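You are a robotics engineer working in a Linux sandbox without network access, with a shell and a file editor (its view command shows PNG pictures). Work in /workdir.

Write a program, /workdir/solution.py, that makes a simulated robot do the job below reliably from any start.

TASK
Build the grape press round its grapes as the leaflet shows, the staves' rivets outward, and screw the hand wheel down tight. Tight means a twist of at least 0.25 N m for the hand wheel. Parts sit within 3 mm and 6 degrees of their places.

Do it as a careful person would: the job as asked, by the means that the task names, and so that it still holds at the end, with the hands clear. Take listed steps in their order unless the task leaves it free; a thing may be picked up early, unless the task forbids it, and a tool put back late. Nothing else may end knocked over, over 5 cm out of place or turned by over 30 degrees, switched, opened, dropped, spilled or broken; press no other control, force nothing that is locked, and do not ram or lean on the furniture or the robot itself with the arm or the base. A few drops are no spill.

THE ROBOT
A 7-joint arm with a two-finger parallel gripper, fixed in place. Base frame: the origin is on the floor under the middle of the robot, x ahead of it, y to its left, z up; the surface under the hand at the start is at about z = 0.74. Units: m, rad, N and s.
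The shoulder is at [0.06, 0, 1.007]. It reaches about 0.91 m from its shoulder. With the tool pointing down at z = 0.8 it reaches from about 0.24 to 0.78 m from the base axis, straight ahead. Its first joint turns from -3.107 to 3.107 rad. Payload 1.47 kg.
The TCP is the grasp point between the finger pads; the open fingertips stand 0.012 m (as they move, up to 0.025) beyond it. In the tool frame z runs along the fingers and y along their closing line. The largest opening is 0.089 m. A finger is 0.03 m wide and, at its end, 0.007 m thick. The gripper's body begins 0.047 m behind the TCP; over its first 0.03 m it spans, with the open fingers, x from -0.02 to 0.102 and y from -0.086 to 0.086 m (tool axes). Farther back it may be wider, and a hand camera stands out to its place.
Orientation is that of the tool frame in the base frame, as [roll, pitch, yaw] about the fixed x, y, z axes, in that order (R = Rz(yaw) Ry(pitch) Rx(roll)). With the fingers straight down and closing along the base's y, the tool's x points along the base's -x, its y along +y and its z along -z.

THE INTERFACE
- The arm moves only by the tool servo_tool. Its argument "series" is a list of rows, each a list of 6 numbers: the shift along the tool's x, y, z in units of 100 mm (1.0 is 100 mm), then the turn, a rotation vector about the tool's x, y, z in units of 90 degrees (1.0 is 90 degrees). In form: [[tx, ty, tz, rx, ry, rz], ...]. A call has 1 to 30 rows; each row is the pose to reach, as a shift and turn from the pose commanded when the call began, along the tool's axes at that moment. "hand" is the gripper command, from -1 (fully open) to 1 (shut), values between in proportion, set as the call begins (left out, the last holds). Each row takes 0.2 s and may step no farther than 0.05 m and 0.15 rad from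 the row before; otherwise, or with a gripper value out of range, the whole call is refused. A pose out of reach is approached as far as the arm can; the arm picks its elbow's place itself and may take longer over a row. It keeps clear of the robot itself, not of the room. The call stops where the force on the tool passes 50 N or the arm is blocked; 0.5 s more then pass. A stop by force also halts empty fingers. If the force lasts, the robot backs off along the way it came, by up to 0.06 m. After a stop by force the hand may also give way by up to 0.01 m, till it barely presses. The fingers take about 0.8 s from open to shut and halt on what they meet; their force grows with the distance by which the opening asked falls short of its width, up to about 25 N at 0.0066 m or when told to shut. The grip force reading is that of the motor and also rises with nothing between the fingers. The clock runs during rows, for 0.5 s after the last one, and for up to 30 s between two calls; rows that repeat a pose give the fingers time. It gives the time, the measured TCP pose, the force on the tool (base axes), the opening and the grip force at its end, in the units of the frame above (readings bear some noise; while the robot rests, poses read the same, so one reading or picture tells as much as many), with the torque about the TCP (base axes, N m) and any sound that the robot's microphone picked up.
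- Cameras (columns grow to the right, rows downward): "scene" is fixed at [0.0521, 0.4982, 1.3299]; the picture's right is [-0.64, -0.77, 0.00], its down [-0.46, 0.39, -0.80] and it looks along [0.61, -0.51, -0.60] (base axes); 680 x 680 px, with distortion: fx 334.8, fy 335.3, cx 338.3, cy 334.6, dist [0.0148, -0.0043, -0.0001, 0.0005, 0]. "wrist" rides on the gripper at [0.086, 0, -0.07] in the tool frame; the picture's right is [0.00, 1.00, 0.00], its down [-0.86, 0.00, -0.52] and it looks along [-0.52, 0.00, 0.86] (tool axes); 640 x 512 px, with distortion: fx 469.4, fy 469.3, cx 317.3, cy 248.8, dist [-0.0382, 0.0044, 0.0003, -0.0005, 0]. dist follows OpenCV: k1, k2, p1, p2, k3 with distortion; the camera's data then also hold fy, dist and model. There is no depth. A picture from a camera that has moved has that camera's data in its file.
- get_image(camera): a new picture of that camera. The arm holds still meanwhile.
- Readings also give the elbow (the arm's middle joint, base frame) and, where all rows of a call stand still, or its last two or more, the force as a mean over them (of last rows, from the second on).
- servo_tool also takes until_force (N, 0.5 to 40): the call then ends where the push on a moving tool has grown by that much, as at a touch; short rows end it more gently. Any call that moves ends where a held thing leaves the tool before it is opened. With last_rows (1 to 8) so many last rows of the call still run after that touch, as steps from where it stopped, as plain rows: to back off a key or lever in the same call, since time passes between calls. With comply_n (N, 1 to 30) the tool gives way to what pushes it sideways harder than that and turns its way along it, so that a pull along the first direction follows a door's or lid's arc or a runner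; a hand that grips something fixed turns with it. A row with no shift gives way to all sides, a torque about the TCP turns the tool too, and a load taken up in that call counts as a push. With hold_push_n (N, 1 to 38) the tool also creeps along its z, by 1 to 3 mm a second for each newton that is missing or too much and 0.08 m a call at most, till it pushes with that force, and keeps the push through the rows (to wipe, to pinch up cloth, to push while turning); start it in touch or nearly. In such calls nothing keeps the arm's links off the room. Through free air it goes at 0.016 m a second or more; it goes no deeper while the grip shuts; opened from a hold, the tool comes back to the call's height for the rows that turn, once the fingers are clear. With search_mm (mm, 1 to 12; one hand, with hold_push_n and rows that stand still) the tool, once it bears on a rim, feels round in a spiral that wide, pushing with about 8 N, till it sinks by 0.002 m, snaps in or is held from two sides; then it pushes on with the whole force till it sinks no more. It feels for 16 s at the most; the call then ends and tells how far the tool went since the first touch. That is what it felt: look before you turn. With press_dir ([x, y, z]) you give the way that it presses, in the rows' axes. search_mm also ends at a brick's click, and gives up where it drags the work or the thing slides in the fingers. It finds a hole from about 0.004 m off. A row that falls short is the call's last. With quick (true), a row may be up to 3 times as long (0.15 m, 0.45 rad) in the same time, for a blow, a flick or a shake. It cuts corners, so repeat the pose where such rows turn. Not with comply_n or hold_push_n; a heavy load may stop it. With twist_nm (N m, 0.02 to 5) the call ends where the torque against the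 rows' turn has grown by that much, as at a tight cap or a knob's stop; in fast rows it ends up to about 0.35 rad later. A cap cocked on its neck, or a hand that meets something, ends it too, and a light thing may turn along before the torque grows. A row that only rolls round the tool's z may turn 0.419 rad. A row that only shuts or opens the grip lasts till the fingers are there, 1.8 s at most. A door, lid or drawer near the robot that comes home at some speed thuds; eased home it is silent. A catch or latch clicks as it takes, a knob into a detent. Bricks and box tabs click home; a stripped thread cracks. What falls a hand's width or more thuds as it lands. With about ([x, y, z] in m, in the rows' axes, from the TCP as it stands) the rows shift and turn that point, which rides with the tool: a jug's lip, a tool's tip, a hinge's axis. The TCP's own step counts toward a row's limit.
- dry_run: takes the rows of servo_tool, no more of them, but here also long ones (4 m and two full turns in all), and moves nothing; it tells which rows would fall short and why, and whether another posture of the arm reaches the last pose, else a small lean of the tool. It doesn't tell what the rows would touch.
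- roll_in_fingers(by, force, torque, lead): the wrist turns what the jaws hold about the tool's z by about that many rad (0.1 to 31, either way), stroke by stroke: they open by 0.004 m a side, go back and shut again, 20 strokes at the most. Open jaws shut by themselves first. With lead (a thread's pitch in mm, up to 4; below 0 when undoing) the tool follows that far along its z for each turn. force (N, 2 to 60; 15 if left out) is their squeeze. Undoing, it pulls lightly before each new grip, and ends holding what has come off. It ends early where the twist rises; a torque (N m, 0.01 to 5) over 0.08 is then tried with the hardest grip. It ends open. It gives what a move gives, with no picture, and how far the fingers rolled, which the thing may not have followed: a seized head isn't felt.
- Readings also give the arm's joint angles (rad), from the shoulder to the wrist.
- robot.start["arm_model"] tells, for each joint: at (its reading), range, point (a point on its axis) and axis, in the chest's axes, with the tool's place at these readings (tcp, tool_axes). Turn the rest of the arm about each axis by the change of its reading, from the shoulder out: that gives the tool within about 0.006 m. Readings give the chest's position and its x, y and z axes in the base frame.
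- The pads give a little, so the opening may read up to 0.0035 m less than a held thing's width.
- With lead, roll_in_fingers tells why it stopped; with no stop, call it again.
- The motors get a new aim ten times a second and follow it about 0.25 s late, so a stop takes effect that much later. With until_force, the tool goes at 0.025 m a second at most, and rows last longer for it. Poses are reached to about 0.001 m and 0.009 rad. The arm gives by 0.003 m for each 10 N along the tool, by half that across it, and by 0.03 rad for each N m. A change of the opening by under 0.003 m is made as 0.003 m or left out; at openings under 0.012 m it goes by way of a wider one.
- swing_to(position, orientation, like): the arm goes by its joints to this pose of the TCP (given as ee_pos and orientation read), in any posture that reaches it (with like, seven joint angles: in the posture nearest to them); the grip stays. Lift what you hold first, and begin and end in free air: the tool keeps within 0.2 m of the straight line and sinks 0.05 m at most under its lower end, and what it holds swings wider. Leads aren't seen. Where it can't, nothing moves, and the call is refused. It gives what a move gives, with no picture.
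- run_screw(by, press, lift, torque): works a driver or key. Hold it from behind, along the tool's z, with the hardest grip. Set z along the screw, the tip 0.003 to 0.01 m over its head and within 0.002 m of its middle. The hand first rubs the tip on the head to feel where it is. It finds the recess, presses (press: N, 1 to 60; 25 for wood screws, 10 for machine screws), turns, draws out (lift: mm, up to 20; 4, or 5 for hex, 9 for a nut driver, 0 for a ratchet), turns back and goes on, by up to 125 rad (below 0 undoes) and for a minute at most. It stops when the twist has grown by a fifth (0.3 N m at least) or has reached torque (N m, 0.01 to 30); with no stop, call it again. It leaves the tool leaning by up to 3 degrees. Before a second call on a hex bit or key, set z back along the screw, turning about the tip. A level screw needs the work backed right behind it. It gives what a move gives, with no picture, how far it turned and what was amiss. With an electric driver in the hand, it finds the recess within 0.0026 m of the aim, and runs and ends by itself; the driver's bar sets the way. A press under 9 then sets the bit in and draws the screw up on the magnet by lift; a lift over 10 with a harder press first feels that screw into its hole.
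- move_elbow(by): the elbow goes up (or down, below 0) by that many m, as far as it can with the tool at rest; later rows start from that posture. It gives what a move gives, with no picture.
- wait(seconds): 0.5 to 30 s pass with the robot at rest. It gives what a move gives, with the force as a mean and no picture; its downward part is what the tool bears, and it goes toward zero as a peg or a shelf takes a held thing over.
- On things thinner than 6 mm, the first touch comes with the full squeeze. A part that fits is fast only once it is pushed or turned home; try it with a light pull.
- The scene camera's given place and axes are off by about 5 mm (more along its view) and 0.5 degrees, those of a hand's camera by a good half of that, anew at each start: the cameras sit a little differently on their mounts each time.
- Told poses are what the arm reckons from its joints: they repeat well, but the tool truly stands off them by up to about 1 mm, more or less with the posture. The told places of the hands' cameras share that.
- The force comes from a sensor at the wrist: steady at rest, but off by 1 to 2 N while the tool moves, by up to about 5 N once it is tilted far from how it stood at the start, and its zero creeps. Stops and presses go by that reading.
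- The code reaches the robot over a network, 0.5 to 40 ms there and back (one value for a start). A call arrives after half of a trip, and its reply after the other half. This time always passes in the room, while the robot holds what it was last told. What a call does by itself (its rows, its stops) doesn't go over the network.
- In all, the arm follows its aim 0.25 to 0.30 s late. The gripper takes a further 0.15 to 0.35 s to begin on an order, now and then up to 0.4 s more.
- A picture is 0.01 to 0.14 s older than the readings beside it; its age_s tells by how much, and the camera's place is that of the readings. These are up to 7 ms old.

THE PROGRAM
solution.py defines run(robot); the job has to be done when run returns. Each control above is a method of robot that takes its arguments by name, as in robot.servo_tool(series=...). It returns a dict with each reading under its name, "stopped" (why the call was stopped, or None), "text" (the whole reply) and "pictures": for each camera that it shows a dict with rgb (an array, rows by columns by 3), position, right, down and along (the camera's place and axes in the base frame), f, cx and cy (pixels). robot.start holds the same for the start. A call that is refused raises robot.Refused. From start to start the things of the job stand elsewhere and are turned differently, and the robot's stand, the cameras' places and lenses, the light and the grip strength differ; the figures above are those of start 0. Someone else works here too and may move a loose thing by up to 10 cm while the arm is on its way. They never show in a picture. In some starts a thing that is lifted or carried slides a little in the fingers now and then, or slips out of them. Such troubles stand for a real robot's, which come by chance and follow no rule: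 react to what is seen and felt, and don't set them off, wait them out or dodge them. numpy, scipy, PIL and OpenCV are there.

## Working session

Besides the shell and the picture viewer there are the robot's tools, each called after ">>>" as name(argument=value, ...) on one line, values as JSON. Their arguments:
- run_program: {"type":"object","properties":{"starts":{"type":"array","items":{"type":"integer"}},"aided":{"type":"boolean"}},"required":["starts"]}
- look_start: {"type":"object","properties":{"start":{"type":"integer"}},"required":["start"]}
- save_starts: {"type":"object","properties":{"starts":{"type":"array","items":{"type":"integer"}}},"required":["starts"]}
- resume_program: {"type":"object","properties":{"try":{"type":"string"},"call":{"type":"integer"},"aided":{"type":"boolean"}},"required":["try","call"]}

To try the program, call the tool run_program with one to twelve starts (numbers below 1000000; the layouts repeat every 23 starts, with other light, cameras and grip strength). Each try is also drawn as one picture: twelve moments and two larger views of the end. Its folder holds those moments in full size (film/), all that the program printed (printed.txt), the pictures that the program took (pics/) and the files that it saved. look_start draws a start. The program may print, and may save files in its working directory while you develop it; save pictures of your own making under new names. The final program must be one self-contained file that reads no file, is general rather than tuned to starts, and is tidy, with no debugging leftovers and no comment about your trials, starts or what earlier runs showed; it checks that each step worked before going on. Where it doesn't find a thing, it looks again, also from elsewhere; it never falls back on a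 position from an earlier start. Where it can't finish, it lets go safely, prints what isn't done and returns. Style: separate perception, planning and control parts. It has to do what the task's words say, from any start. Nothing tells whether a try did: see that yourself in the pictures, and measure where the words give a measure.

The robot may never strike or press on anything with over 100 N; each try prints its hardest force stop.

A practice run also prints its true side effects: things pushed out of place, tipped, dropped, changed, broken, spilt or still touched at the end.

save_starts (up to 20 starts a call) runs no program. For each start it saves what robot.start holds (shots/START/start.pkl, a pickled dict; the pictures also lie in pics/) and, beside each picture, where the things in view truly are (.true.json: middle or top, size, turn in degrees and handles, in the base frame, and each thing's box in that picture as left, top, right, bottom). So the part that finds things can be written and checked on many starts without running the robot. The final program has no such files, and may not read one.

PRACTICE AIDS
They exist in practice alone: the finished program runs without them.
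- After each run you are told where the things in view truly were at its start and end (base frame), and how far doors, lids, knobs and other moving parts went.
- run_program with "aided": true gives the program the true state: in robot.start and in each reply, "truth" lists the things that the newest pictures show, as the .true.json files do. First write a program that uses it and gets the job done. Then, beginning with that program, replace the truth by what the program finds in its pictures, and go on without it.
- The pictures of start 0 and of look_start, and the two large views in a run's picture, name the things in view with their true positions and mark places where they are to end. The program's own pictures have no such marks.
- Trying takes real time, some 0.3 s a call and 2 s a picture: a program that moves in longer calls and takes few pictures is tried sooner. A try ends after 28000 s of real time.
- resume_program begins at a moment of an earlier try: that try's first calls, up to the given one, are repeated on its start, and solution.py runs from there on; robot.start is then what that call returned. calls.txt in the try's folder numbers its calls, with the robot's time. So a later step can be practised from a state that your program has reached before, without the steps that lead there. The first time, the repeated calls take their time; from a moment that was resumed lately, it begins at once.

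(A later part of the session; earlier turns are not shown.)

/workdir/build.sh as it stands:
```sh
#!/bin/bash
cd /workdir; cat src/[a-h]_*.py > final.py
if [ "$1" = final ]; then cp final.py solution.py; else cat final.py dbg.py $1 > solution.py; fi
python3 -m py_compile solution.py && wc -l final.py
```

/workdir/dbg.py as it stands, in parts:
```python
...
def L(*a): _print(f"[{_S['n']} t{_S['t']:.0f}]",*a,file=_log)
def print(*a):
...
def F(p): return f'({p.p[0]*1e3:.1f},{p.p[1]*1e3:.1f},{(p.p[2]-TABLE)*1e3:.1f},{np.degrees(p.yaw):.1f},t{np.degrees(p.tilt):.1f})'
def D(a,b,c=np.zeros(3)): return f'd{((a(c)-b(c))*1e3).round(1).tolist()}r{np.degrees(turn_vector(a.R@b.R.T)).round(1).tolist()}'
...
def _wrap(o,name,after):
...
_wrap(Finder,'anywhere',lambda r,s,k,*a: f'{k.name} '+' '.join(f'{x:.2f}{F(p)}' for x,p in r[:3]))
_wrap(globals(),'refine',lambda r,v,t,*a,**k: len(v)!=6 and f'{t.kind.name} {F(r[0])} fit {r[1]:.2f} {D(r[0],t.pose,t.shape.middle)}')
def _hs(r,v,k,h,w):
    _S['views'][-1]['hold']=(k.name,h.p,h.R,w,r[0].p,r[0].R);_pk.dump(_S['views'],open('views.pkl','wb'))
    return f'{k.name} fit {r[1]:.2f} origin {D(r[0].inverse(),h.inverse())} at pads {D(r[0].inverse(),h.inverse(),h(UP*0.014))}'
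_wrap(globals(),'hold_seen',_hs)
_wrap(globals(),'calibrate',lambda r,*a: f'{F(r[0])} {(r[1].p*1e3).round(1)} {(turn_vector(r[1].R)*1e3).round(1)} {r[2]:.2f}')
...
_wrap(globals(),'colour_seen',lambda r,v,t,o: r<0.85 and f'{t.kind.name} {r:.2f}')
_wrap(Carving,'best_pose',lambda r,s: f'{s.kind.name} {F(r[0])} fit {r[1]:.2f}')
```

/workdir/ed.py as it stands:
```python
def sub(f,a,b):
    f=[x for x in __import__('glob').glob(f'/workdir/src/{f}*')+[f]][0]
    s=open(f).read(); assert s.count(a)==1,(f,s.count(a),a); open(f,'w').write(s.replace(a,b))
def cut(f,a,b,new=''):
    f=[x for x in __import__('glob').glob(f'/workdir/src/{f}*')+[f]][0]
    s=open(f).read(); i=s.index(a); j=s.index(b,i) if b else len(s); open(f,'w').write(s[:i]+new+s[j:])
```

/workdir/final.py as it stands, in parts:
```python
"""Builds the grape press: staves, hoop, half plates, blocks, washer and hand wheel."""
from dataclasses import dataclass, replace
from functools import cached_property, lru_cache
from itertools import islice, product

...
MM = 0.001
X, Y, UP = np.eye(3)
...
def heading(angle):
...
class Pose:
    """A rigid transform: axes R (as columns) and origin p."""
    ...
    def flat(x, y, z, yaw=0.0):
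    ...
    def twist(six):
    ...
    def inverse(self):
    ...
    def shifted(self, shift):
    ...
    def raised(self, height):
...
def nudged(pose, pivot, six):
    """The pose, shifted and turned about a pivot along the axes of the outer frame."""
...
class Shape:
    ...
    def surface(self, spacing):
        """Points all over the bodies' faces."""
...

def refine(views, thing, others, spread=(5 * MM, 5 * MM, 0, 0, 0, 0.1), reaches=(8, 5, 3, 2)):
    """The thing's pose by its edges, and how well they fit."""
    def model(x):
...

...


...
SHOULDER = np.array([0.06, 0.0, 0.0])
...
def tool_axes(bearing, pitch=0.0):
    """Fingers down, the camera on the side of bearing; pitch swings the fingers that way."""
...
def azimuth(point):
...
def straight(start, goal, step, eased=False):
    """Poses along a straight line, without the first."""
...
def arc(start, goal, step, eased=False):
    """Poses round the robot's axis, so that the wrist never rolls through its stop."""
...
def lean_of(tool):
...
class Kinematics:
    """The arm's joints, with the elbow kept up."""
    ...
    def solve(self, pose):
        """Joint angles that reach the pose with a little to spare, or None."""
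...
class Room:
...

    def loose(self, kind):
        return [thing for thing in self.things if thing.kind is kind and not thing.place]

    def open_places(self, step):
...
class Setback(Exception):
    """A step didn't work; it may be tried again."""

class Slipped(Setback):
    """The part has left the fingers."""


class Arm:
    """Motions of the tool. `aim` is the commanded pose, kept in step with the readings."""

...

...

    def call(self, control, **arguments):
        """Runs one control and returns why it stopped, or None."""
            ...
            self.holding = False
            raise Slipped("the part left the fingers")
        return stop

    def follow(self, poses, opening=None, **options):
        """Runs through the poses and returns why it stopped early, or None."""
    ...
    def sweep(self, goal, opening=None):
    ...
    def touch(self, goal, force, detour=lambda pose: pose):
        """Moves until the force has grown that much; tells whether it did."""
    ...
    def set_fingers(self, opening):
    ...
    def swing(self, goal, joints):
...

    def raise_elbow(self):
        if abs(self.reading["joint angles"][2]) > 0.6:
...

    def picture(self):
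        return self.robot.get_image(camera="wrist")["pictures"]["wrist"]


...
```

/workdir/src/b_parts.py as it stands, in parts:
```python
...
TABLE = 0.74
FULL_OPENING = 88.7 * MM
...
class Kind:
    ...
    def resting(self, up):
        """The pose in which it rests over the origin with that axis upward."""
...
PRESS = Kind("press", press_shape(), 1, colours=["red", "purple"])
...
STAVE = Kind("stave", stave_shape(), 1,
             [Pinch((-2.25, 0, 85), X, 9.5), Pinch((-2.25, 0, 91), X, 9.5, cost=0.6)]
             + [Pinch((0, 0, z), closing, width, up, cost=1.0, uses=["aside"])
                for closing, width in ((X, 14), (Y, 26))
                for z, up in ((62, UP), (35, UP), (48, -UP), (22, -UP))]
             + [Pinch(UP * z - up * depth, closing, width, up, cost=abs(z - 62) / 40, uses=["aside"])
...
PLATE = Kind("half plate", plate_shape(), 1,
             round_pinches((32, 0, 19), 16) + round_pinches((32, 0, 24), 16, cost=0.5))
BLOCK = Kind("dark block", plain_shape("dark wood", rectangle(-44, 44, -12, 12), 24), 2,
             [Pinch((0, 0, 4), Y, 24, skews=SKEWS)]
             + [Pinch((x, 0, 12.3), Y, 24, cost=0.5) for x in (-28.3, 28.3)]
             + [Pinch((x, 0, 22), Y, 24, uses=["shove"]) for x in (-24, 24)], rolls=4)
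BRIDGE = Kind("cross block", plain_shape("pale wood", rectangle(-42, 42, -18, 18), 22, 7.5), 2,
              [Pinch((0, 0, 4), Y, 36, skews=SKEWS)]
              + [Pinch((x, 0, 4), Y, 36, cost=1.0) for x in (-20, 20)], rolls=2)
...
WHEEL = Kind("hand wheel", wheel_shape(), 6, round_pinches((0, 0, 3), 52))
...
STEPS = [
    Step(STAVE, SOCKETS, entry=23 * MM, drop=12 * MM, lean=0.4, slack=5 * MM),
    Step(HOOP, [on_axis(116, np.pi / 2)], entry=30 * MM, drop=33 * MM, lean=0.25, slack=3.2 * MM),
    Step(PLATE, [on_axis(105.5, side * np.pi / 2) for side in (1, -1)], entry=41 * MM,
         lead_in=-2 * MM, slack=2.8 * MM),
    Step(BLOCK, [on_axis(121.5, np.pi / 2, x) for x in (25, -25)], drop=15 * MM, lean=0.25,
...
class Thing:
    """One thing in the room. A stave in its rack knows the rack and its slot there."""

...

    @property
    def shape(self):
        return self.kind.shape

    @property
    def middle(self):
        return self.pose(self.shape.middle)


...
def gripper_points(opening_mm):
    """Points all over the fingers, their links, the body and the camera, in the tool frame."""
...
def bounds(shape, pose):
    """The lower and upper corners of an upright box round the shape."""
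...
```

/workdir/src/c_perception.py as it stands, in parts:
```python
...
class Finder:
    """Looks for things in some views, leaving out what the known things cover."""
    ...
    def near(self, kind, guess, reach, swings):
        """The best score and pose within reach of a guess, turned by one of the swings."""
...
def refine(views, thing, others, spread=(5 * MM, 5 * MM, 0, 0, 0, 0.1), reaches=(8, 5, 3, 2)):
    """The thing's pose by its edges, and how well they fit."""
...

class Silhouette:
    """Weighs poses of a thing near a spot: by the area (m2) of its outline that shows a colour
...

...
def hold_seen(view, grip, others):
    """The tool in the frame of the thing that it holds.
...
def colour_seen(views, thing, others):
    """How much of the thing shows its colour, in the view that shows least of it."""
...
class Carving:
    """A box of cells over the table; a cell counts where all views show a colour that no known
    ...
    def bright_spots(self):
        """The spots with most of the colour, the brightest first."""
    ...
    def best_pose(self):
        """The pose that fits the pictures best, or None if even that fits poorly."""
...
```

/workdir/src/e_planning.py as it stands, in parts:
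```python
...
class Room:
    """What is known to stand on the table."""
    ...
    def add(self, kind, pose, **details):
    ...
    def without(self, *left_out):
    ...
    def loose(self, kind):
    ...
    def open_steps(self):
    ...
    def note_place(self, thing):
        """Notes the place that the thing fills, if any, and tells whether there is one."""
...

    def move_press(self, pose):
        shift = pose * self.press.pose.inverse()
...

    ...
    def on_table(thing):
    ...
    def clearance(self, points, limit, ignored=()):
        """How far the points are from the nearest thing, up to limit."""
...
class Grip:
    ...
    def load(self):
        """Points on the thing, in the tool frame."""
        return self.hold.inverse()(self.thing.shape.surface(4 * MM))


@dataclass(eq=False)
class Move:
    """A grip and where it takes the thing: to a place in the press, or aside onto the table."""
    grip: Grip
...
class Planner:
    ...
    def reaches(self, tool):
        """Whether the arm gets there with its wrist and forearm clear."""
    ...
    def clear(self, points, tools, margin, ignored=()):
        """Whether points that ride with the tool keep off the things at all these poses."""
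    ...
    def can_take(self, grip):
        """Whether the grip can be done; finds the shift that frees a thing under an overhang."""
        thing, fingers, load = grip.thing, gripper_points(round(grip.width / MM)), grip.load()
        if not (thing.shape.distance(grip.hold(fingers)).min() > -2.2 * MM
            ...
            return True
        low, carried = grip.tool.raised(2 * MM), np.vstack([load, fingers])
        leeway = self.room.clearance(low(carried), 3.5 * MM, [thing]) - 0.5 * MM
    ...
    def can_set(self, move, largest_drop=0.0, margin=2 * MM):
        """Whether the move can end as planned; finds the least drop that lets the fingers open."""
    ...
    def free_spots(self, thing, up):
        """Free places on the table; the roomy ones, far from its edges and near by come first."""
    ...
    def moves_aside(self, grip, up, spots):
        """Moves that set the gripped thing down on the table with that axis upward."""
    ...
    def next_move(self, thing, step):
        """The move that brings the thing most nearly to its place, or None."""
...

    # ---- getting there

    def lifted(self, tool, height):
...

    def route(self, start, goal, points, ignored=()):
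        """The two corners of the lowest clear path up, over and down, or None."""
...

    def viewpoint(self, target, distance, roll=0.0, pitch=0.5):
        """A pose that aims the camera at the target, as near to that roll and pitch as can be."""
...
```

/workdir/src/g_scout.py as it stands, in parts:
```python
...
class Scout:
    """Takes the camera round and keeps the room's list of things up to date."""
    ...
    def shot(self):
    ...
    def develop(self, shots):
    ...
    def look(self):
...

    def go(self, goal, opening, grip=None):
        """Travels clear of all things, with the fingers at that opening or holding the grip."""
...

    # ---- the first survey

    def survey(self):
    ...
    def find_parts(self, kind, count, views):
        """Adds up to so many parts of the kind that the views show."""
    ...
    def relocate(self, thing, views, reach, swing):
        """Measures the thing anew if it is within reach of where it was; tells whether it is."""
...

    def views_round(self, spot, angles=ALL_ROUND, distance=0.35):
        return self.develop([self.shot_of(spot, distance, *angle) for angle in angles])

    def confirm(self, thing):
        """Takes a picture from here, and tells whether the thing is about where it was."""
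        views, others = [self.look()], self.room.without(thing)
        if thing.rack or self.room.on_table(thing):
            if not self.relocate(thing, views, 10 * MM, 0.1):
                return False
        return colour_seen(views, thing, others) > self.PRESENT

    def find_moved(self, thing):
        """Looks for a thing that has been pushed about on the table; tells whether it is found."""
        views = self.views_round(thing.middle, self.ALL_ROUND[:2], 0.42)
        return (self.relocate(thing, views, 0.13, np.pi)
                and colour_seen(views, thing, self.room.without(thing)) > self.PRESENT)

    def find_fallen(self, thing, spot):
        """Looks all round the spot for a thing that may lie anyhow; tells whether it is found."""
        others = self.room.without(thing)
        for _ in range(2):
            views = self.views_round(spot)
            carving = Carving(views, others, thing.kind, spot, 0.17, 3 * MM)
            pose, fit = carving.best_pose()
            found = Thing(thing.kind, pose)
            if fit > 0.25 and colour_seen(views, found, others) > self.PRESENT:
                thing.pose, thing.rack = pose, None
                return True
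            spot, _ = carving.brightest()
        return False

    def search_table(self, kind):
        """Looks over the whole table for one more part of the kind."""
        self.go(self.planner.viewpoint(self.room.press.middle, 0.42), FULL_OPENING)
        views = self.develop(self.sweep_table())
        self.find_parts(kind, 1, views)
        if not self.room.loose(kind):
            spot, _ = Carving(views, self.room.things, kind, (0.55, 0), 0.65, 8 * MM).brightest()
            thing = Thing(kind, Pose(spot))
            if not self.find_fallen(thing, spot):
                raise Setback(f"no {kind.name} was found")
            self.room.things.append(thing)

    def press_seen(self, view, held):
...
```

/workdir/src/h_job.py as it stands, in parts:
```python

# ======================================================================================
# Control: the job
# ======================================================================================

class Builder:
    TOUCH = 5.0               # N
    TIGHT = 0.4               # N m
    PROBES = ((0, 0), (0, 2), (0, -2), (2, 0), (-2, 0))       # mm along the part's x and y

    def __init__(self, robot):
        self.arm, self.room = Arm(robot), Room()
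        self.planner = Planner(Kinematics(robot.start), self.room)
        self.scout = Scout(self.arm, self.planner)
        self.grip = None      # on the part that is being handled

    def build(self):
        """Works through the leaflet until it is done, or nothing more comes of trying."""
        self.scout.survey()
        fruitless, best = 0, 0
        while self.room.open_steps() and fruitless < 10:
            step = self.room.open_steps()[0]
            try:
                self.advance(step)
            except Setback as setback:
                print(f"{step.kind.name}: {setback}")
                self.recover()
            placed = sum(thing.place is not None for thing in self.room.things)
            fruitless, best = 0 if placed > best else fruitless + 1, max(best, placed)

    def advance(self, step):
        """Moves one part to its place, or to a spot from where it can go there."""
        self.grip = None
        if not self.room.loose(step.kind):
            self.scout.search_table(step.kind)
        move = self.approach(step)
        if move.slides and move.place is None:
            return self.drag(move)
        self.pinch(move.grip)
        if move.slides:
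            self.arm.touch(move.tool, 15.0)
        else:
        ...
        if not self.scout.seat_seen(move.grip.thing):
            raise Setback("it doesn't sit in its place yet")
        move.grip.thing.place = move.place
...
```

```bash
cd /workdir && cp -r src /tmp/src_bak3 && python3 - <<'EOF'
from ed import *
# ---------------- planner
sub('e_','''    # ---- getting there
''','''    def parking_move(self, grip):
        """A move that sets the gripped thing down anywhere, turning it as little as can be."""
        kind = grip.thing.kind
        up = min((UP, *kind.ups), key=lambda up: lean_of(kind.resting(up) * grip.hold))
        return next(self.moves_aside(grip, up, self.free_spots(grip.thing, up)), None)

    def clearing_move(self, thing):
        """A move that takes the thing out of the way."""
        grips = islice(filter(self.can_take, self.grips(thing, "aside", 1.5 * MM)), 4)
        return next(filter(None, map(self.parking_move, grips)), None)

    def plan(self, step, preferred=None):
        """A move for a part of the step (strays and near ones first), or for what is in its way."""
        parts = sorted(self.room.loose(step.kind), key=lambda part: (
            part is not preferred, part.rack is not None, np.linalg.norm((part.middle - SHOULDER)[:2])))
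        spots = np.array([thing.middle for thing in parts + [self.room.press]])
        in_the_way = sorted((thing for thing in self.room.things
                             if thing.kind.pinches and not (thing.place or thing.rack)
                             and np.linalg.norm(spots - thing.middle, axis=1).min() < 0.13),
                            key=lambda thing: (thing is not preferred, -thing.middle[2]))
        moves = chain((self.next_move(part, step) for part in parts), map(self.clearing_move, in_the_way))
        return next(filter(None, moves), None)

    # ---- getting there
''')
sub('a_','import islice, product','import chain, islice, product')
sub('a_','from dataclasses','from contextlib import contextmanager\nfrom dataclasses')
cut('e_','    def route(self','    def viewpoint','''    def route(self, start, goal, points):
        """The two corners of the lowest clear path up, over and down, or None."""
        ends = [self.room.clearance(end(points), 2 * MM) for end in (start, goal)]
        for height in np.arange(max(start.p[2], goal.p[2]), 1.25, 0.015):
            first = start if height - start.p[2] < MM else self.lifted(start, height)
            last = goal if height - goal.p[2] < MM else self.lifted(goal, height)
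            if first is None or last is None:
                return None
            over = arc(first, last, 12 * MM)
            if (self.clear(points, over, self.PATH_MARGIN)
                    and self.clear(points, straight(start, first, 12 * MM), ends[0] - MM)
                    and self.clear(points, straight(last, goal, 12 * MM), ends[1] - MM)
                    and all(self.reaches(pose) for pose in over[2:-1:4])):
                return first, last
        return None

    def hover(self, tool, points, least):
        """The lowest pose, at least so far over this one, that is free all round and above."""
        for height in np.arange(least, 0.2, 5 * MM):
            column = [tool.raised(height + extra * MM) for extra in (0, 20, 40, 60)]
            if self.clear(points, column, self.PATH_MARGIN):
                return self.lifted(tool, tool.p[2] + height)
        return None

''')
sub('e_','''        return self.hold.inverse()(self.thing.shape.surface(4 * MM))
''','''        return self.hold.inverse()(self.thing.shape.surface(4 * MM))

    def bulk(self):
        """Points on the thing and on the gripper that holds it, in the tool frame."""
        return np.vstack([self.load(), gripper_points(round(self.width / MM))])
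''')
sub('e_','thing, fingers, load = grip.thing, gripper_points(round(grip.width / MM)), grip.load()','thing, fingers = grip.thing, gripper_points(round(grip.width / MM))')
sub('e_','grip.tool.raised(2 * MM), np.vstack([load, fingers])','grip.tool.raised(2 * MM), grip.bulk()')
sub('e_','''    def move_press(self, pose):''','''    def loosen_above(self, thing):
        """What was built in after the thing has to be seen to again."""
        kinds = [step.kind for step in STEPS]
        for other in self.things:
            if other.kind in kinds[kinds.index(thing.kind) + 1:]:
                other.place = None

    def move_press(self, pose):''')
# ---------------- perception
sub('c_','''class Silhouette:''','''def seat_pose(views, thing, others):
    """The pose of a part that lies flat, at or a little beside where it ought to, and the fit."""
    def fitted(x, y, yaw):
        start = Thing(thing.kind, nudged(thing.pose, thing.middle, (x, y, 0, 0, 0, yaw)))
        return refine(views, start, others, (3 * MM, 3 * MM, 0, 0, 0, 0.05), (14, 10, 6, 4, 2, 2))

    pose, fit = fitted(0, 0, 0)
    if fit > 0.65:
        return pose, fit
    shifts = (0, -8 * MM, 8 * MM)
    rival = max((fitted(*start) for start in product(shifts, shifts, (0, -0.3, 0.3))),
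                key=lambda find: find[1])
    return rival if rival[1] > fit + 0.12 else (pose, fit)


class Silhouette:''')
# ---------------- arm
sub('f_','''class Arm:''','''class Impasse(Exception):
    """The job can't go on."""


@contextmanager
def noting_setbacks(subject):
    try:
        yield
    except Setback as setback:
        print(f"{subject}: {setback}")


class Arm:''')
cut('f_','class Slipped','class Impasse','')
sub('f_','raise Slipped(','raise Setback(')
cut('f_','    @property\n    def force','    def call','''    @property
    def twisted(self):
        """Whether the elbow has drifted far to the side."""
        return abs(self.reading["joint angles"][2]) > 1.1

''')
cut('f_','    def raise_elbow','    def picture','')
# ---------------- scout
cut('g_','    def go(self','    # ---- the first survey','''    def go(self, goal, opening=None, grip=None):
        """Travels clear of all things, with the fingers at that opening or holding the grip."""
        if self.arm.twisted and not grip:
            self.perch()
        self.travel(goal, opening, grip)

    def travel(self, goal, opening, grip=None):
        points = grip.bulk() if grip else gripper_points(round(max(opening, self.arm.opening) / MM))
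        corners = goal and self.planner.route(self.arm.pose, goal, points)
        if not corners:
            raise Setback("there is no clear path")
        first, last = corners
        if np.linalg.norm(first.p - self.arm.pose.p) > MM:
            self.arm.move(first)
        self.arm.sweep(last, opening)
        if last is not goal:
            self.arm.move(goal)

    @staticmethod
    def high_pose(angle, pitch=0.0):
        return Pose(SHOULDER + heading(angle) * 0.53 + UP * (TABLE + 0.43), tool_axes(angle, pitch))

    def perch(self):
        """Goes high over the table, and brings the elbow up there."""
        pose = self.high_pose(np.clip(azimuth(self.arm.pose.p), -0.8, 0.8), 0.4)
        self.travel(pose, self.arm.opening)
        self.arm.swing(pose, self.planner.kinematics.solve(pose))

    def shot_of(self, target, distance, roll=0.0, pitch=0.5):
        self.go(self.planner.viewpoint(target, distance, roll, pitch), FULL_OPENING)
        return self.shot()

    def views_round(self, spot, angles=ALL_ROUND, distance=0.35):
        """Views of a spot, from those of the sides that can be got to."""
        shots = []
        for angle in angles:
            with noting_setbacks("looking round"):
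                shots.append(self.shot_of(spot, distance, *angle))
        return self.develop(shots) or [self.look()]

    def sweep_table(self, spread=0.8):
        """Pictures of the whole table; the tool has to be high above it."""
        angles = np.linspace(-spread, spread, 9) * (-1 if self.arm.pose.p[1] > 0 else 1)
        poses = [self.high_pose(angle, 0.4 if k % 2 else 0.8) for k, angle in enumerate(angles)]
        self.arm.swing(poses[0], self.planner.kinematics.solve(poses[0]))
        shots = []
        for pose in poses:
            self.arm.sweep(pose, FULL_OPENING)
            shots.append(self.shot())
        return shots

''')
cut('g_','    def views_round(self, spot, angles=ALL_ROUND, distance=0.35):\n        return','','''    def confirm(self, thing):
        """Takes a picture from here, and tells whether the thing is about where it was."""
        views, others = [self.look()], self.room.without(thing)
        if thing.rack or self.room.on_table(thing):
            if not self.relocate(thing, views, 10 * MM, 0.1):
                return False
        return colour_seen(views, thing, others) > self.PRESENT

    def find_moved(self, thing):
        """Looks for a thing that has been pushed about on the table; tells whether it is found."""
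        upright = thing.kind is not STAVE and thing.pose.tilt < 0.05 and self.room.on_table(thing)
        if not (thing.rack or upright):
            return False
        views, was = self.views_round(thing.middle, self.ALL_ROUND[:2], 0.42), thing.middle
        found = self.relocate(thing, views, 0.13, np.pi)
        if np.linalg.norm(thing.middle - was) > 15 * MM:
            thing.failed_holds.clear()
        return found and colour_seen(views, thing, self.room.without(thing)) > self.PRESENT

    def pick_out(self, kind, views, centre, reach, cell):
        """Adds a part that lies anyhow within reach of the centre and returns it, or None."""
        known = self.room.without()
        for spot in Carving(views, known, kind, centre, reach, cell).bright_spots():
            central = np.linalg.norm(spot - centre) < 80 * MM and len(views) <= len(self.ALL_ROUND)
            close = views if central else self.views_round(spot)
            pose = Carving(close, known, kind, spot, 2 * kind.shape.radius + 15 * MM, 3 * MM).best_pose()
            if pose and colour_seen(close, Thing(kind, pose), known) > self.PRESENT:
                thing = self.room.add(kind, pose)
                self.room.note_place(thing)
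                return thing
        return None

    def find_fallen(self, thing):
        """Looks all round for a thing that may lie anyhow; forgets it unless it is found."""
        self.room.things.remove(thing)
        spot = np.array([*thing.middle[:2], np.clip(thing.middle[2], TABLE + 0.02, TABLE + 0.06)])
        found = self.pick_out(thing.kind, self.views_round(spot), spot, 0.33, 6 * MM)
        if found and np.linalg.norm(found.middle - thing.middle) < 15 * MM:
            found.failed_holds = thing.failed_holds
        return found

    def find_again(self, thing):
        """The thing as it lies now, or None."""
        return thing if self.find_moved(thing) else self.find_fallen(thing)

    def search_table(self, kind):
        """Looks over the whole table for one more part of the kind."""
        for spread in (0.9, 1.15, 0.7):
            self.perch()
            views, count = self.develop(self.sweep_table(spread)), len(self.room.things)
            if kind is not STAVE:
                self.find_parts(kind, 1, views)
            if len(self.room.things) > count or self.pick_out(kind, views, (0.55, 0, TABLE), 0.7, 8 * MM):
                return
        raise Impasse(f"no {kind.name} was found")

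    # ---- checking the work

    def press_seen(self, views, held=(), guess=None):
        """Follows the press if it has been nudged; tells whether it is about where it was."""
        press = self.room.press
        pose, fit = refine(views, Thing(PRESS, guess or press.pose), [*self.room.without(press), *held],
                           (3 * MM, 3 * MM, 0, 0, 0, 0.02), (10, 6, 4, 2, 2))
        if fit > 0.45 and not near(pose, press.pose, 1.5 * MM, 0.02):
            self.room.move_press(pose)
        return fit > 0.45

    def measure_seat(self, thing, views, least):
        """Measures a part in the press and notes whether it is in its place; tells whether it could."""
        others = self.room.without(thing)
        pose, fit = (thing.pose, 1.0) if thing.kind is STAVE else seat_pose(views, thing, others)
        if fit < least or colour_seen(views, Thing(thing.kind, pose), others) < self.PRESENT:
            return False
        thing.pose = pose
        self.room.note_place(thing)
        return True

    def check_seat(self, thing, view):
        """Makes sure that a part sits in its place; else it is found, and counts as loose."""
        if self.measure_seat(thing, [view], 0.3) and thing.place:
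            return
        views = [view] + self.views_round(thing.middle, self.ALL_ROUND[1:5:3], 0.27)
        if not self.measure_seat(thing, views, 0.3):
            self.find_fallen(thing)

    def inspect_press(self):
        """Looks the press over after a mishap: where it stands, and whether its parts still sit."""
        room = self.room
        views = self.views_round(room.press.middle, self.ALL_ROUND[:2] + self.ALL_ROUND[4:5], 0.3)
        if not self.press_seen(views):
            finder = Finder(views, [t for t in room.without(room.press) if not t.place])
            self.press_seen(views, guess=finder.near(PRESS, room.press.pose, 0.13, (-0.2, 0, 0.2))[1])
        for thing in [thing for thing in room.things if thing.place and thing.kind in (PLATE, BLOCK, BRIDGE)]:
            if thing.place and not self.measure_seat(thing, views, 0.5):
                if colour_seen(views, thing, room.without(thing)) < 0.3:
                    thing.place = None
            if not thing.place:
                room.loosen_above(thing)
''')
open('/workdir/src/h_job.py','w').write('''

# ======================================================================================
# Control: the job
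# ======================================================================================

class Builder:
    TOUCH = 5.0               # N
    TIGHT = 0.4               # N m
    PATIENCE = 14             # moves without headway
    PROBES = ((0, 0), (0, 0), (0, 2), (0, -2), (2, 0), (-2, 0))       # mm along the part's x and y

    def __init__(self, robot):
        self.arm, self.room = Arm(robot), Room()
        self.planner = Planner(Kinematics(robot.start), self.room)
        self.scout = Scout(self.arm, self.planner)
        self.grip = None      # on the part that is being handled

    def build(self):
        """Works through the leaflet until it is done, or nothing more comes of trying."""
        self.scout.survey()
        fruitless = best = 0
        while self.room.open_steps() and fruitless < self.PATIENCE:
            step = self.room.open_steps()[0]
            with noting_setbacks(step.kind.name):
                self.advance(step)
            if self.grip:
                self.recover()
            placed = sum(thing.place is not None for thing in self.room.things)
            fruitless, best = 0 if placed > best else fruitless + 1, max(best, placed)

    def advance(self, step):
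        """Moves one part to its place, or to a spot from where it can go there."""
        if not self.room.loose(step.kind):
            return self.scout.search_table(step.kind)
        move = self.approach(step)
        if move.slides and move.place is None:
            return self.drag(move)
        self.take(move)
        if move.place is None:
            return self.set_aside(move)
        if move.slides:
            self.arm.touch(move.tool, 3 * self.TOUCH)
        else:
            self.set_in(move, step)
        if step.kind is WHEEL:
            return self.screw_down(move)
        self.let_go(move)
        thing, view = move.grip.thing, self.scout.look()
        fellows = [other for other in self.room.things if other.place and other.kind is thing.kind]
        for part in [thing] + ([] if thing.kind is STAVE else fellows):
            self.scout.check_seat(part, view)

    def recover(self):
        """Frees the hand after a setback, and sees where things are now."""
        grip, lifted = self.grip, self.room.held
        with noting_setbacks(grip.thing.kind.name):
            move = self.arm.holding and self.planner.parking_move(grip)
            if move:
                self.set_aside(move)
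        with noting_setbacks(grip.thing.kind.name):
            if self.grip:
                self.let_go_here()
                self.scout.find_again(grip.thing)
            if lifted:
                self.scout.inspect_press()

    def let_go_here(self):
        """Lowers what the fingers may hold until it rests, opens them and rises."""
        arm, grip, lifted = self.arm, self.grip, self.room.held
        self.grip = self.room.held = None
        if arm.holding:
            arm.holding = False
            arm.touch(Pose((*arm.pose.p[:2], TABLE), arm.pose.R), self.TOUCH)
        if lifted:
            lifted.pose = arm.pose * grip.hold.inverse()
        arm.set_fingers(min(max(arm.opening + 6 * MM, grip.release), FULL_OPENING))
        arm.follow(straight(arm.pose, arm.pose.raised(60 * MM), 20 * MM))

    def withdraw(self):
        if self.grip:
            self.let_go_here()
        self.scout.perch()

    # ---- taking a part

    def approach(self, step):
        """Hovers over a part until fresh pictures bear out the plan; returns the move."""
        thing, sightings = None, 0
        for _ in range(6):
            move = self.planner.plan(step, thing)
            if not move:
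                self.scout.find_again(thing or self.room.loose(step.kind)[0])
                raise Setback("no grip was found")
            grip, sightings = move.grip, sightings if move.grip.thing is thing else 0
            hover = self.planner.hover(grip.tool, gripper_points(round(grip.opening / MM)), 70 * MM)
            if sightings and hover and near(hover, self.arm.pose, 12 * MM, 0.3):
                return move
            self.scout.go(hover, grip.opening)
            if sightings > 1:
                return move
            if self.scout.confirm(grip.thing):
                thing, sightings = grip.thing, sightings + 1
            else:
                thing, sightings = self.scout.find_again(grip.thing), 0
                if thing is None or thing.place:
                    break
        raise Setback("it isn't where it was seen")

    def take(self, move):
        grip = self.grip = move.grip
        grip.thing.failed_holds.append(grip.hold)         # it counts as failed until it has worked
        self.pinch(grip)
        if not move.slides:
            self.lift(grip)
        grip.thing.failed_holds.clear()

    def pinch(self, grip):
        arm, thing = self.arm, grip.thing
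        lowest = grip.tool(gripper_points(round(grip.opening / MM)))[:, 2].min()
        arm.move(grip.tool.raised(bounds(thing.shape, thing.pose)[1][2] + 8 * MM - lowest), grip.opening)
        if arm.touch(grip.tool, self.TOUCH) and arm.pose.p[2] > grip.tool.p[2] + 1.5 * MM:
            raise Setback("the fingers met something on their way down")
        arm.set_fingers(0.0)
        if abs(arm.opening - grip.width) > 3.5 * MM:
            raise Setback(f"the fingers closed to {arm.opening / MM:.0f} mm")
        grip.hold = grip.hold * grip.tool.inverse() * arm.pose

    def lift(self, grip):
        """Raises the part a little, and puts it back if it doesn't come along as it should."""
        arm, thing = self.arm, grip.thing
        start, width, rack = arm.aim, arm.opening, thing.rack
        arm.holding, self.room.held, thing.rack = True, thing, None
        if np.any(grip.escape):
            arm.move(arm.pose.raised(2 * MM))
            arm.move(arm.pose.shifted(grip.escape))
        caught = arm.touch(arm.pose.raised(22 * MM), 3 * self.TOUCH)
        if caught or abs(arm.opening - width) > 1.2 * MM:
            arm.touch(start, self.TOUCH)
            arm.holding, self.room.held, thing.rack = False, None, rack
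            raise Setback("it is caught" if caught else "it slid in the fingers")

    def drag(self, move):
        arm, self.grip = self.arm, move.grip
        arm.move(move.grip.tool.raised(10 * MM), 0.0)
        arm.touch(move.grip.tool.raised(-5 * MM), self.TOUCH)
        way = straight(arm.aim, arm.aim.shifted(move.tool.p - move.grip.tool.p), 6 * MM)
        arm.follow([arm.aim] * 4 + way, hold_push_n=8.0, press_dir=(-UP @ arm.aim.R).tolist())
        self.rise(move)

    # ---- setting it down

    def carry(self, move, least):
        """Takes the part to over its goal, and sees how it sits in the fingers."""
        grip = move.grip
        self.scout.go(self.planner.hover(move.tool, grip.bulk(), least), grip=grip)
        view = self.scout.look()
        grip.hold = hold_seen(view, grip, self.room.without())
        grip.thing.pose = view.tool * grip.hold.inverse()
        return view

    def line_up(self, move, least, probe=(0, 0)):
        """Brings the part, as it sits in the fingers, square over its goal."""
        tool = move.tool.shifted(move.goal.R @ (*probe, 0) * MM)
        hover = self.planner.hover(tool, move.grip.bulk(), least)
        if not (hover and near(hover, self.arm.pose, 0.1, 0.6)):
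            raise Setback("it sits askew in the fingers")
        self.arm.move(hover)
        return tool

    def lower(self, move, tool, detour=lambda pose: pose):
        """Lowers the part till it touches; returns how far over its goal that is."""
        touched = self.arm.touch(tool.raised(0 if move.drop else -10 * MM), self.TOUCH, detour)
        if not (touched or move.drop):
            raise Setback("it found nothing to rest on")
        return self.arm.pose.p[2] - tool.p[2]

    def let_go(self, move):
        self.arm.set_fingers(max(move.grip.release, self.arm.opening))
        self.rise(move)

    def rise(self, move):
        move.grip.thing.pose = move.goal
        self.grip = self.room.held = None
        self.arm.move(self.planner.lifted(self.arm.pose, self.arm.pose.p[2] + 90 * MM) or self.arm.pose)

    def set_aside(self, move):
        self.carry(move, 25 * MM)
        if not self.planner.can_set(move, 3 * MM, MM):
            raise Setback("it sits askew in the fingers")
        self.lower(move, self.line_up(move, 20 * MM))
        self.let_go(move)

    def set_in(self, move, step):
        """Lowers the part into its place; where it bears on a rim, tries again a little aside."""
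        def lead_in(pose):
            over_entry = (pose.p[2] - move.tool.p[2] - step.entry) / MM
            return pose.shifted(move.goal.R @ X * step.lead_in
                                * np.interp(over_entry, (-25, -8, 8, 25), (0, 1, 1, 0)))

        arm, grip, local = self.arm, move.grip, self.room.press.pose.inverse() * move.goal
        for probe in self.PROBES:
            least = max(step.entry - move.drop, 0) + 12 * MM
            if not self.scout.press_seen([self.carry(move, least)], [grip.thing]):
                raise Setback("the press isn't where it was")
            move.goal = self.room.press.pose * local
            if (lean_of(move.goal * grip.hold) > step.lean + 0.15
                    or not self.planner.can_set(move, step.drop + 4 * MM, 2.3 * MM if step.tipped else MM)):
                raise Setback("it sits askew in the fingers")
            left = self.lower(move, self.line_up(move, least, probe), lead_in)
            if left < 2.5 * MM or (step.kind is WHEEL and left < step.entry + 1 * MM):
                return
            if step.kind is STAVE and left < step.entry - move.drop - 1 * MM and self.let_sink(move):
                return
            arm.move(arm.pose.raised(10 * MM))
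        raise Setback("it doesn't go in")

    def let_sink(self, move):
        """Opens round a stave that is in its socket's mouth and follows it down; takes it again
        if it doesn't sink."""
        self.arm.set_fingers(move.grip.release)
        if not self.arm.touch(move.tool, self.TOUCH):
            return True
        self.arm.set_fingers(0.0)
        self.arm.holding = True
        return False

    # ---- the hand wheel

    def screw_down(self, move):
        """Spins the wheel down its thread; if it binds early, backs it off and tries again."""
        arm, wheel = self.arm, move.grip.thing
        for attempt in range(3):
            if attempt:
                arm.call("roll_in_fingers", by=-np.pi, lead=-2, force=20)
            for _ in range(5):
                arm.holding = False
                if arm.call("roll_in_fingers", by=4 * np.pi, lead=2, torque=self.TIGHT, force=20):
                    break
            tight = self.takes_twist(move.grip)
            if tight and arm.pose.p[2] < move.tool.p[2] + 5 * MM:
                break
        self.rise(move)
        self.scout.check_seat(wheel, self.scout.look())
        if not (tight and wheel.place):
            wheel.place = None
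            raise Impasse("the hand wheel didn't come down tight")

    def takes_twist(self, grip):
        """Whether the wheel, gripped hard and turned slowly, holds against the twist."""
        arm = self.arm
        arm.set_fingers(0.0)
        gripped = abs(arm.opening - grip.width) < 3.5 * MM
        tight = gripped and arm.follow([arm.aim * Pose.flat(0, 0, 0, 0.012 * k) for k in range(1, 30)],
                                       twist_nm=self.TIGHT)
        arm.set_fingers(grip.width + 14 * MM)
        return bool(tight)


def run(robot):
    builder = Builder(robot)
    try:
        builder.build()
    except (Setback, Impasse) as trouble:
        print(trouble)
    with noting_setbacks("withdrawing"):
        builder.withdraw()
    missing = [step.kind.name for step in builder.room.open_steps()]
    print(f"Not done: {', '.join(missing)}." if missing else "The press is built and tight.")
''')
EOF
grep -n "refine press" runs/020_start6*/log.txt | awk '{print $6}' | sort -n | head -5
```

```text
fit
fit
fit
fit
fit
```

```bash
cd /workdir && python3 - <<'EOF'
from ed import *
cut('h_','''        self.rise(move)
        self.scout.check_seat(wheel''','    def takes_twist','''        self.rise(move)
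        self.scout.check_seat(move.grip.thing, self.scout.look())
        for wheel in self.room.of_kind(WHEEL):
            wheel.place = wheel.place if tight else None
            if not wheel.place and np.linalg.norm(wheel.pose.p - move.goal.p) < 12 * MM:
                raise Impasse("the hand wheel is on its thread, but didn't come down tight")

''')
sub('h_','arm, wheel = self.arm, move.grip.thing\n        for attempt','arm = self.arm\n        for attempt')
sub('h_','''fellows = [other for other in self.room.things if other.place and other.kind is thing.kind]
        for part in [thing] + ([] if thing.kind is STAVE else fellows):''','''fellows = [other for other in self.room.of_kind(thing.kind) if other.place]
        for part in [thing] if thing.kind is STAVE else [thing] + fellows:''')
sub('e_','''    def loose(self, kind):
        return [thing for thing in self.things if thing.kind is kind and not thing.place]
''','''    def of_kind(self, *kinds):
        return [thing for thing in self.things if thing.kind in kinds]

    def loose(self, kind):
        return [thing for thing in self.of_kind(kind) if not thing.place]
''')
cut('e_','''        for other in self.things:
            if other.kind in kinds''','    def move_press','''        for other in self.of_kind(*kinds[kinds.index(thing.kind) + 1:]):
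            other.place = None

''')
cut('g_','        for thing in [thing for thing in room.things if thing.place and','','''        for thing in [thing for thing in room.of_kind(PLATE, BLOCK, BRIDGE) if thing.place]:
            if not (self.measure_seat(thing, views, 0.5) or colour_seen(views, thing, room.without(thing)) > 0.3):
                thing.place = None
            if not thing.place:
                return room.loosen_above(thing)
''')
cut('dbg.py','def _hs(','_wrap(globals(),\'hold_seen\'','''def _hs(r,v,g,o):
    k,h,w=g.thing.kind,g.hold,g.width
    _S['views'][-1]['hold']=(k.name,h.p,h.R,w,r.p,r.R);_pk.dump(_S['views'],open('views.pkl','wb'))
    return f'{k.name} origin {D(r.inverse(),h.inverse())} at pads {D(r.inverse(),h.inverse(),h(UP*0.014))}'
''')
cut('dbg.py',"_wrap(Carving,'best_pose'",'','''def _tr(pose,kind):
    T=[t for v in _S['views'][-6:] for t in v['truth'] or [] if 'centre' in t]
    if not T: return ''
    m=pose(kind.shape.middle);t=min(T,key=lambda t:np.linalg.norm(m-t['centre']))
    return f" | truth {t['name'][:12]} d{((m-t['centre'])*1e3).round(1).tolist()} yaw {t.get('yaw')} tilt {t.get('tilt')}"
_wrap(Carving,'best_pose',lambda r,s: f'{s.kind.name} '+(f'{F(r)} up {r.R[2].round(2).tolist()}{_tr(r,s.kind)}' if r else 'NONE'))
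_wrap(globals(),'seat_pose',lambda r,v,t,o: f'{t.kind.name} n{len(v)} fit {r[1]:.2f} {D(r[0],t.pose,t.shape.middle)}{_tr(r[0],t.kind)}')
_wrap(Room,'note_place',lambda r,s,t: not r and f'{t.kind.name} NOT IN PLACE')
_wrap(Planner,'parking_move',lambda r,s,g: f'{g.thing.kind.name} '+(F(r.goal) if r else 'NONE'))
def _quiet(name):
    f=globals()[name]
    def g(*a,**k):
        _S['q']=1
        try: return f(*a,**k)
        finally: _S['q']=0
    return g
_refine=refine.__closure__ and [c.cell_contents for c in refine.__closure__ if getattr(c.cell_contents,'__name__','')=='refine'][0]
def refine(v,t,*a,**k):
    r=_refine(v,t,*a,**k)
    if __import__('sys')._getframe(1).f_code.co_name not in ('fitted','best_pose'): L('refine',f'{t.kind.name} {F(r[0])} fit {r[1]:.2f} {D(r[0],t.pose,t.shape.middle)}')
    return r
''')
cut('dbg.py','def _quiet','_refine=','')
cut('dbg.py',"_wrap(globals(),'refine'",'def _hs','')
cut('dbg.py',"_refine=",'def refine','_refine=refine\n')
EOF
cat > x_drop.py <<'EOF'

# ---- test harness: lets go of parts on purpose, at random moments of a carry
def _inject(chances,limit=1):
    rng=np.random.default_rng(int(abs(_S['seed'])*1e6)%2**31);count={}
    travel=Arm.travel
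    def tr(self,poses,opening=None):
        held=_S['room'].held
        if self.holding and held and len(poses)>3 and count.get(held.kind.name,0)<limit*(3 if held.kind is STAVE else 1) and rng.random()<chances.get(held.kind.name,0)*len(poses)/25:
            count[held.kind.name]=count.get(held.kind.name,0)+1
            k=rng.integers(1,len(poses));self.follow(poses[:k]);self.holding=False
            self.follow((poses[k:]+poses[-1:]*3)[:3],self.opening+0.012)
            L('INJECTED DROP',held.kind.name,F(self.pose));raise Setback('injected drop')
        return travel(self,poses,opening)
    Arm.travel=tr
_run=run
def run(robot):
    _S['seed']=sum(robot.start['joint angles'])+float(robot.start['pictures']['wrist']['f'])
    _inject(CHANCES);_run(robot)
EOF
./build.sh && python3 -m pyflakes final.py 2>&1 | head
```

```text
2258 final.py
python3.13: No module named pyflakes
```

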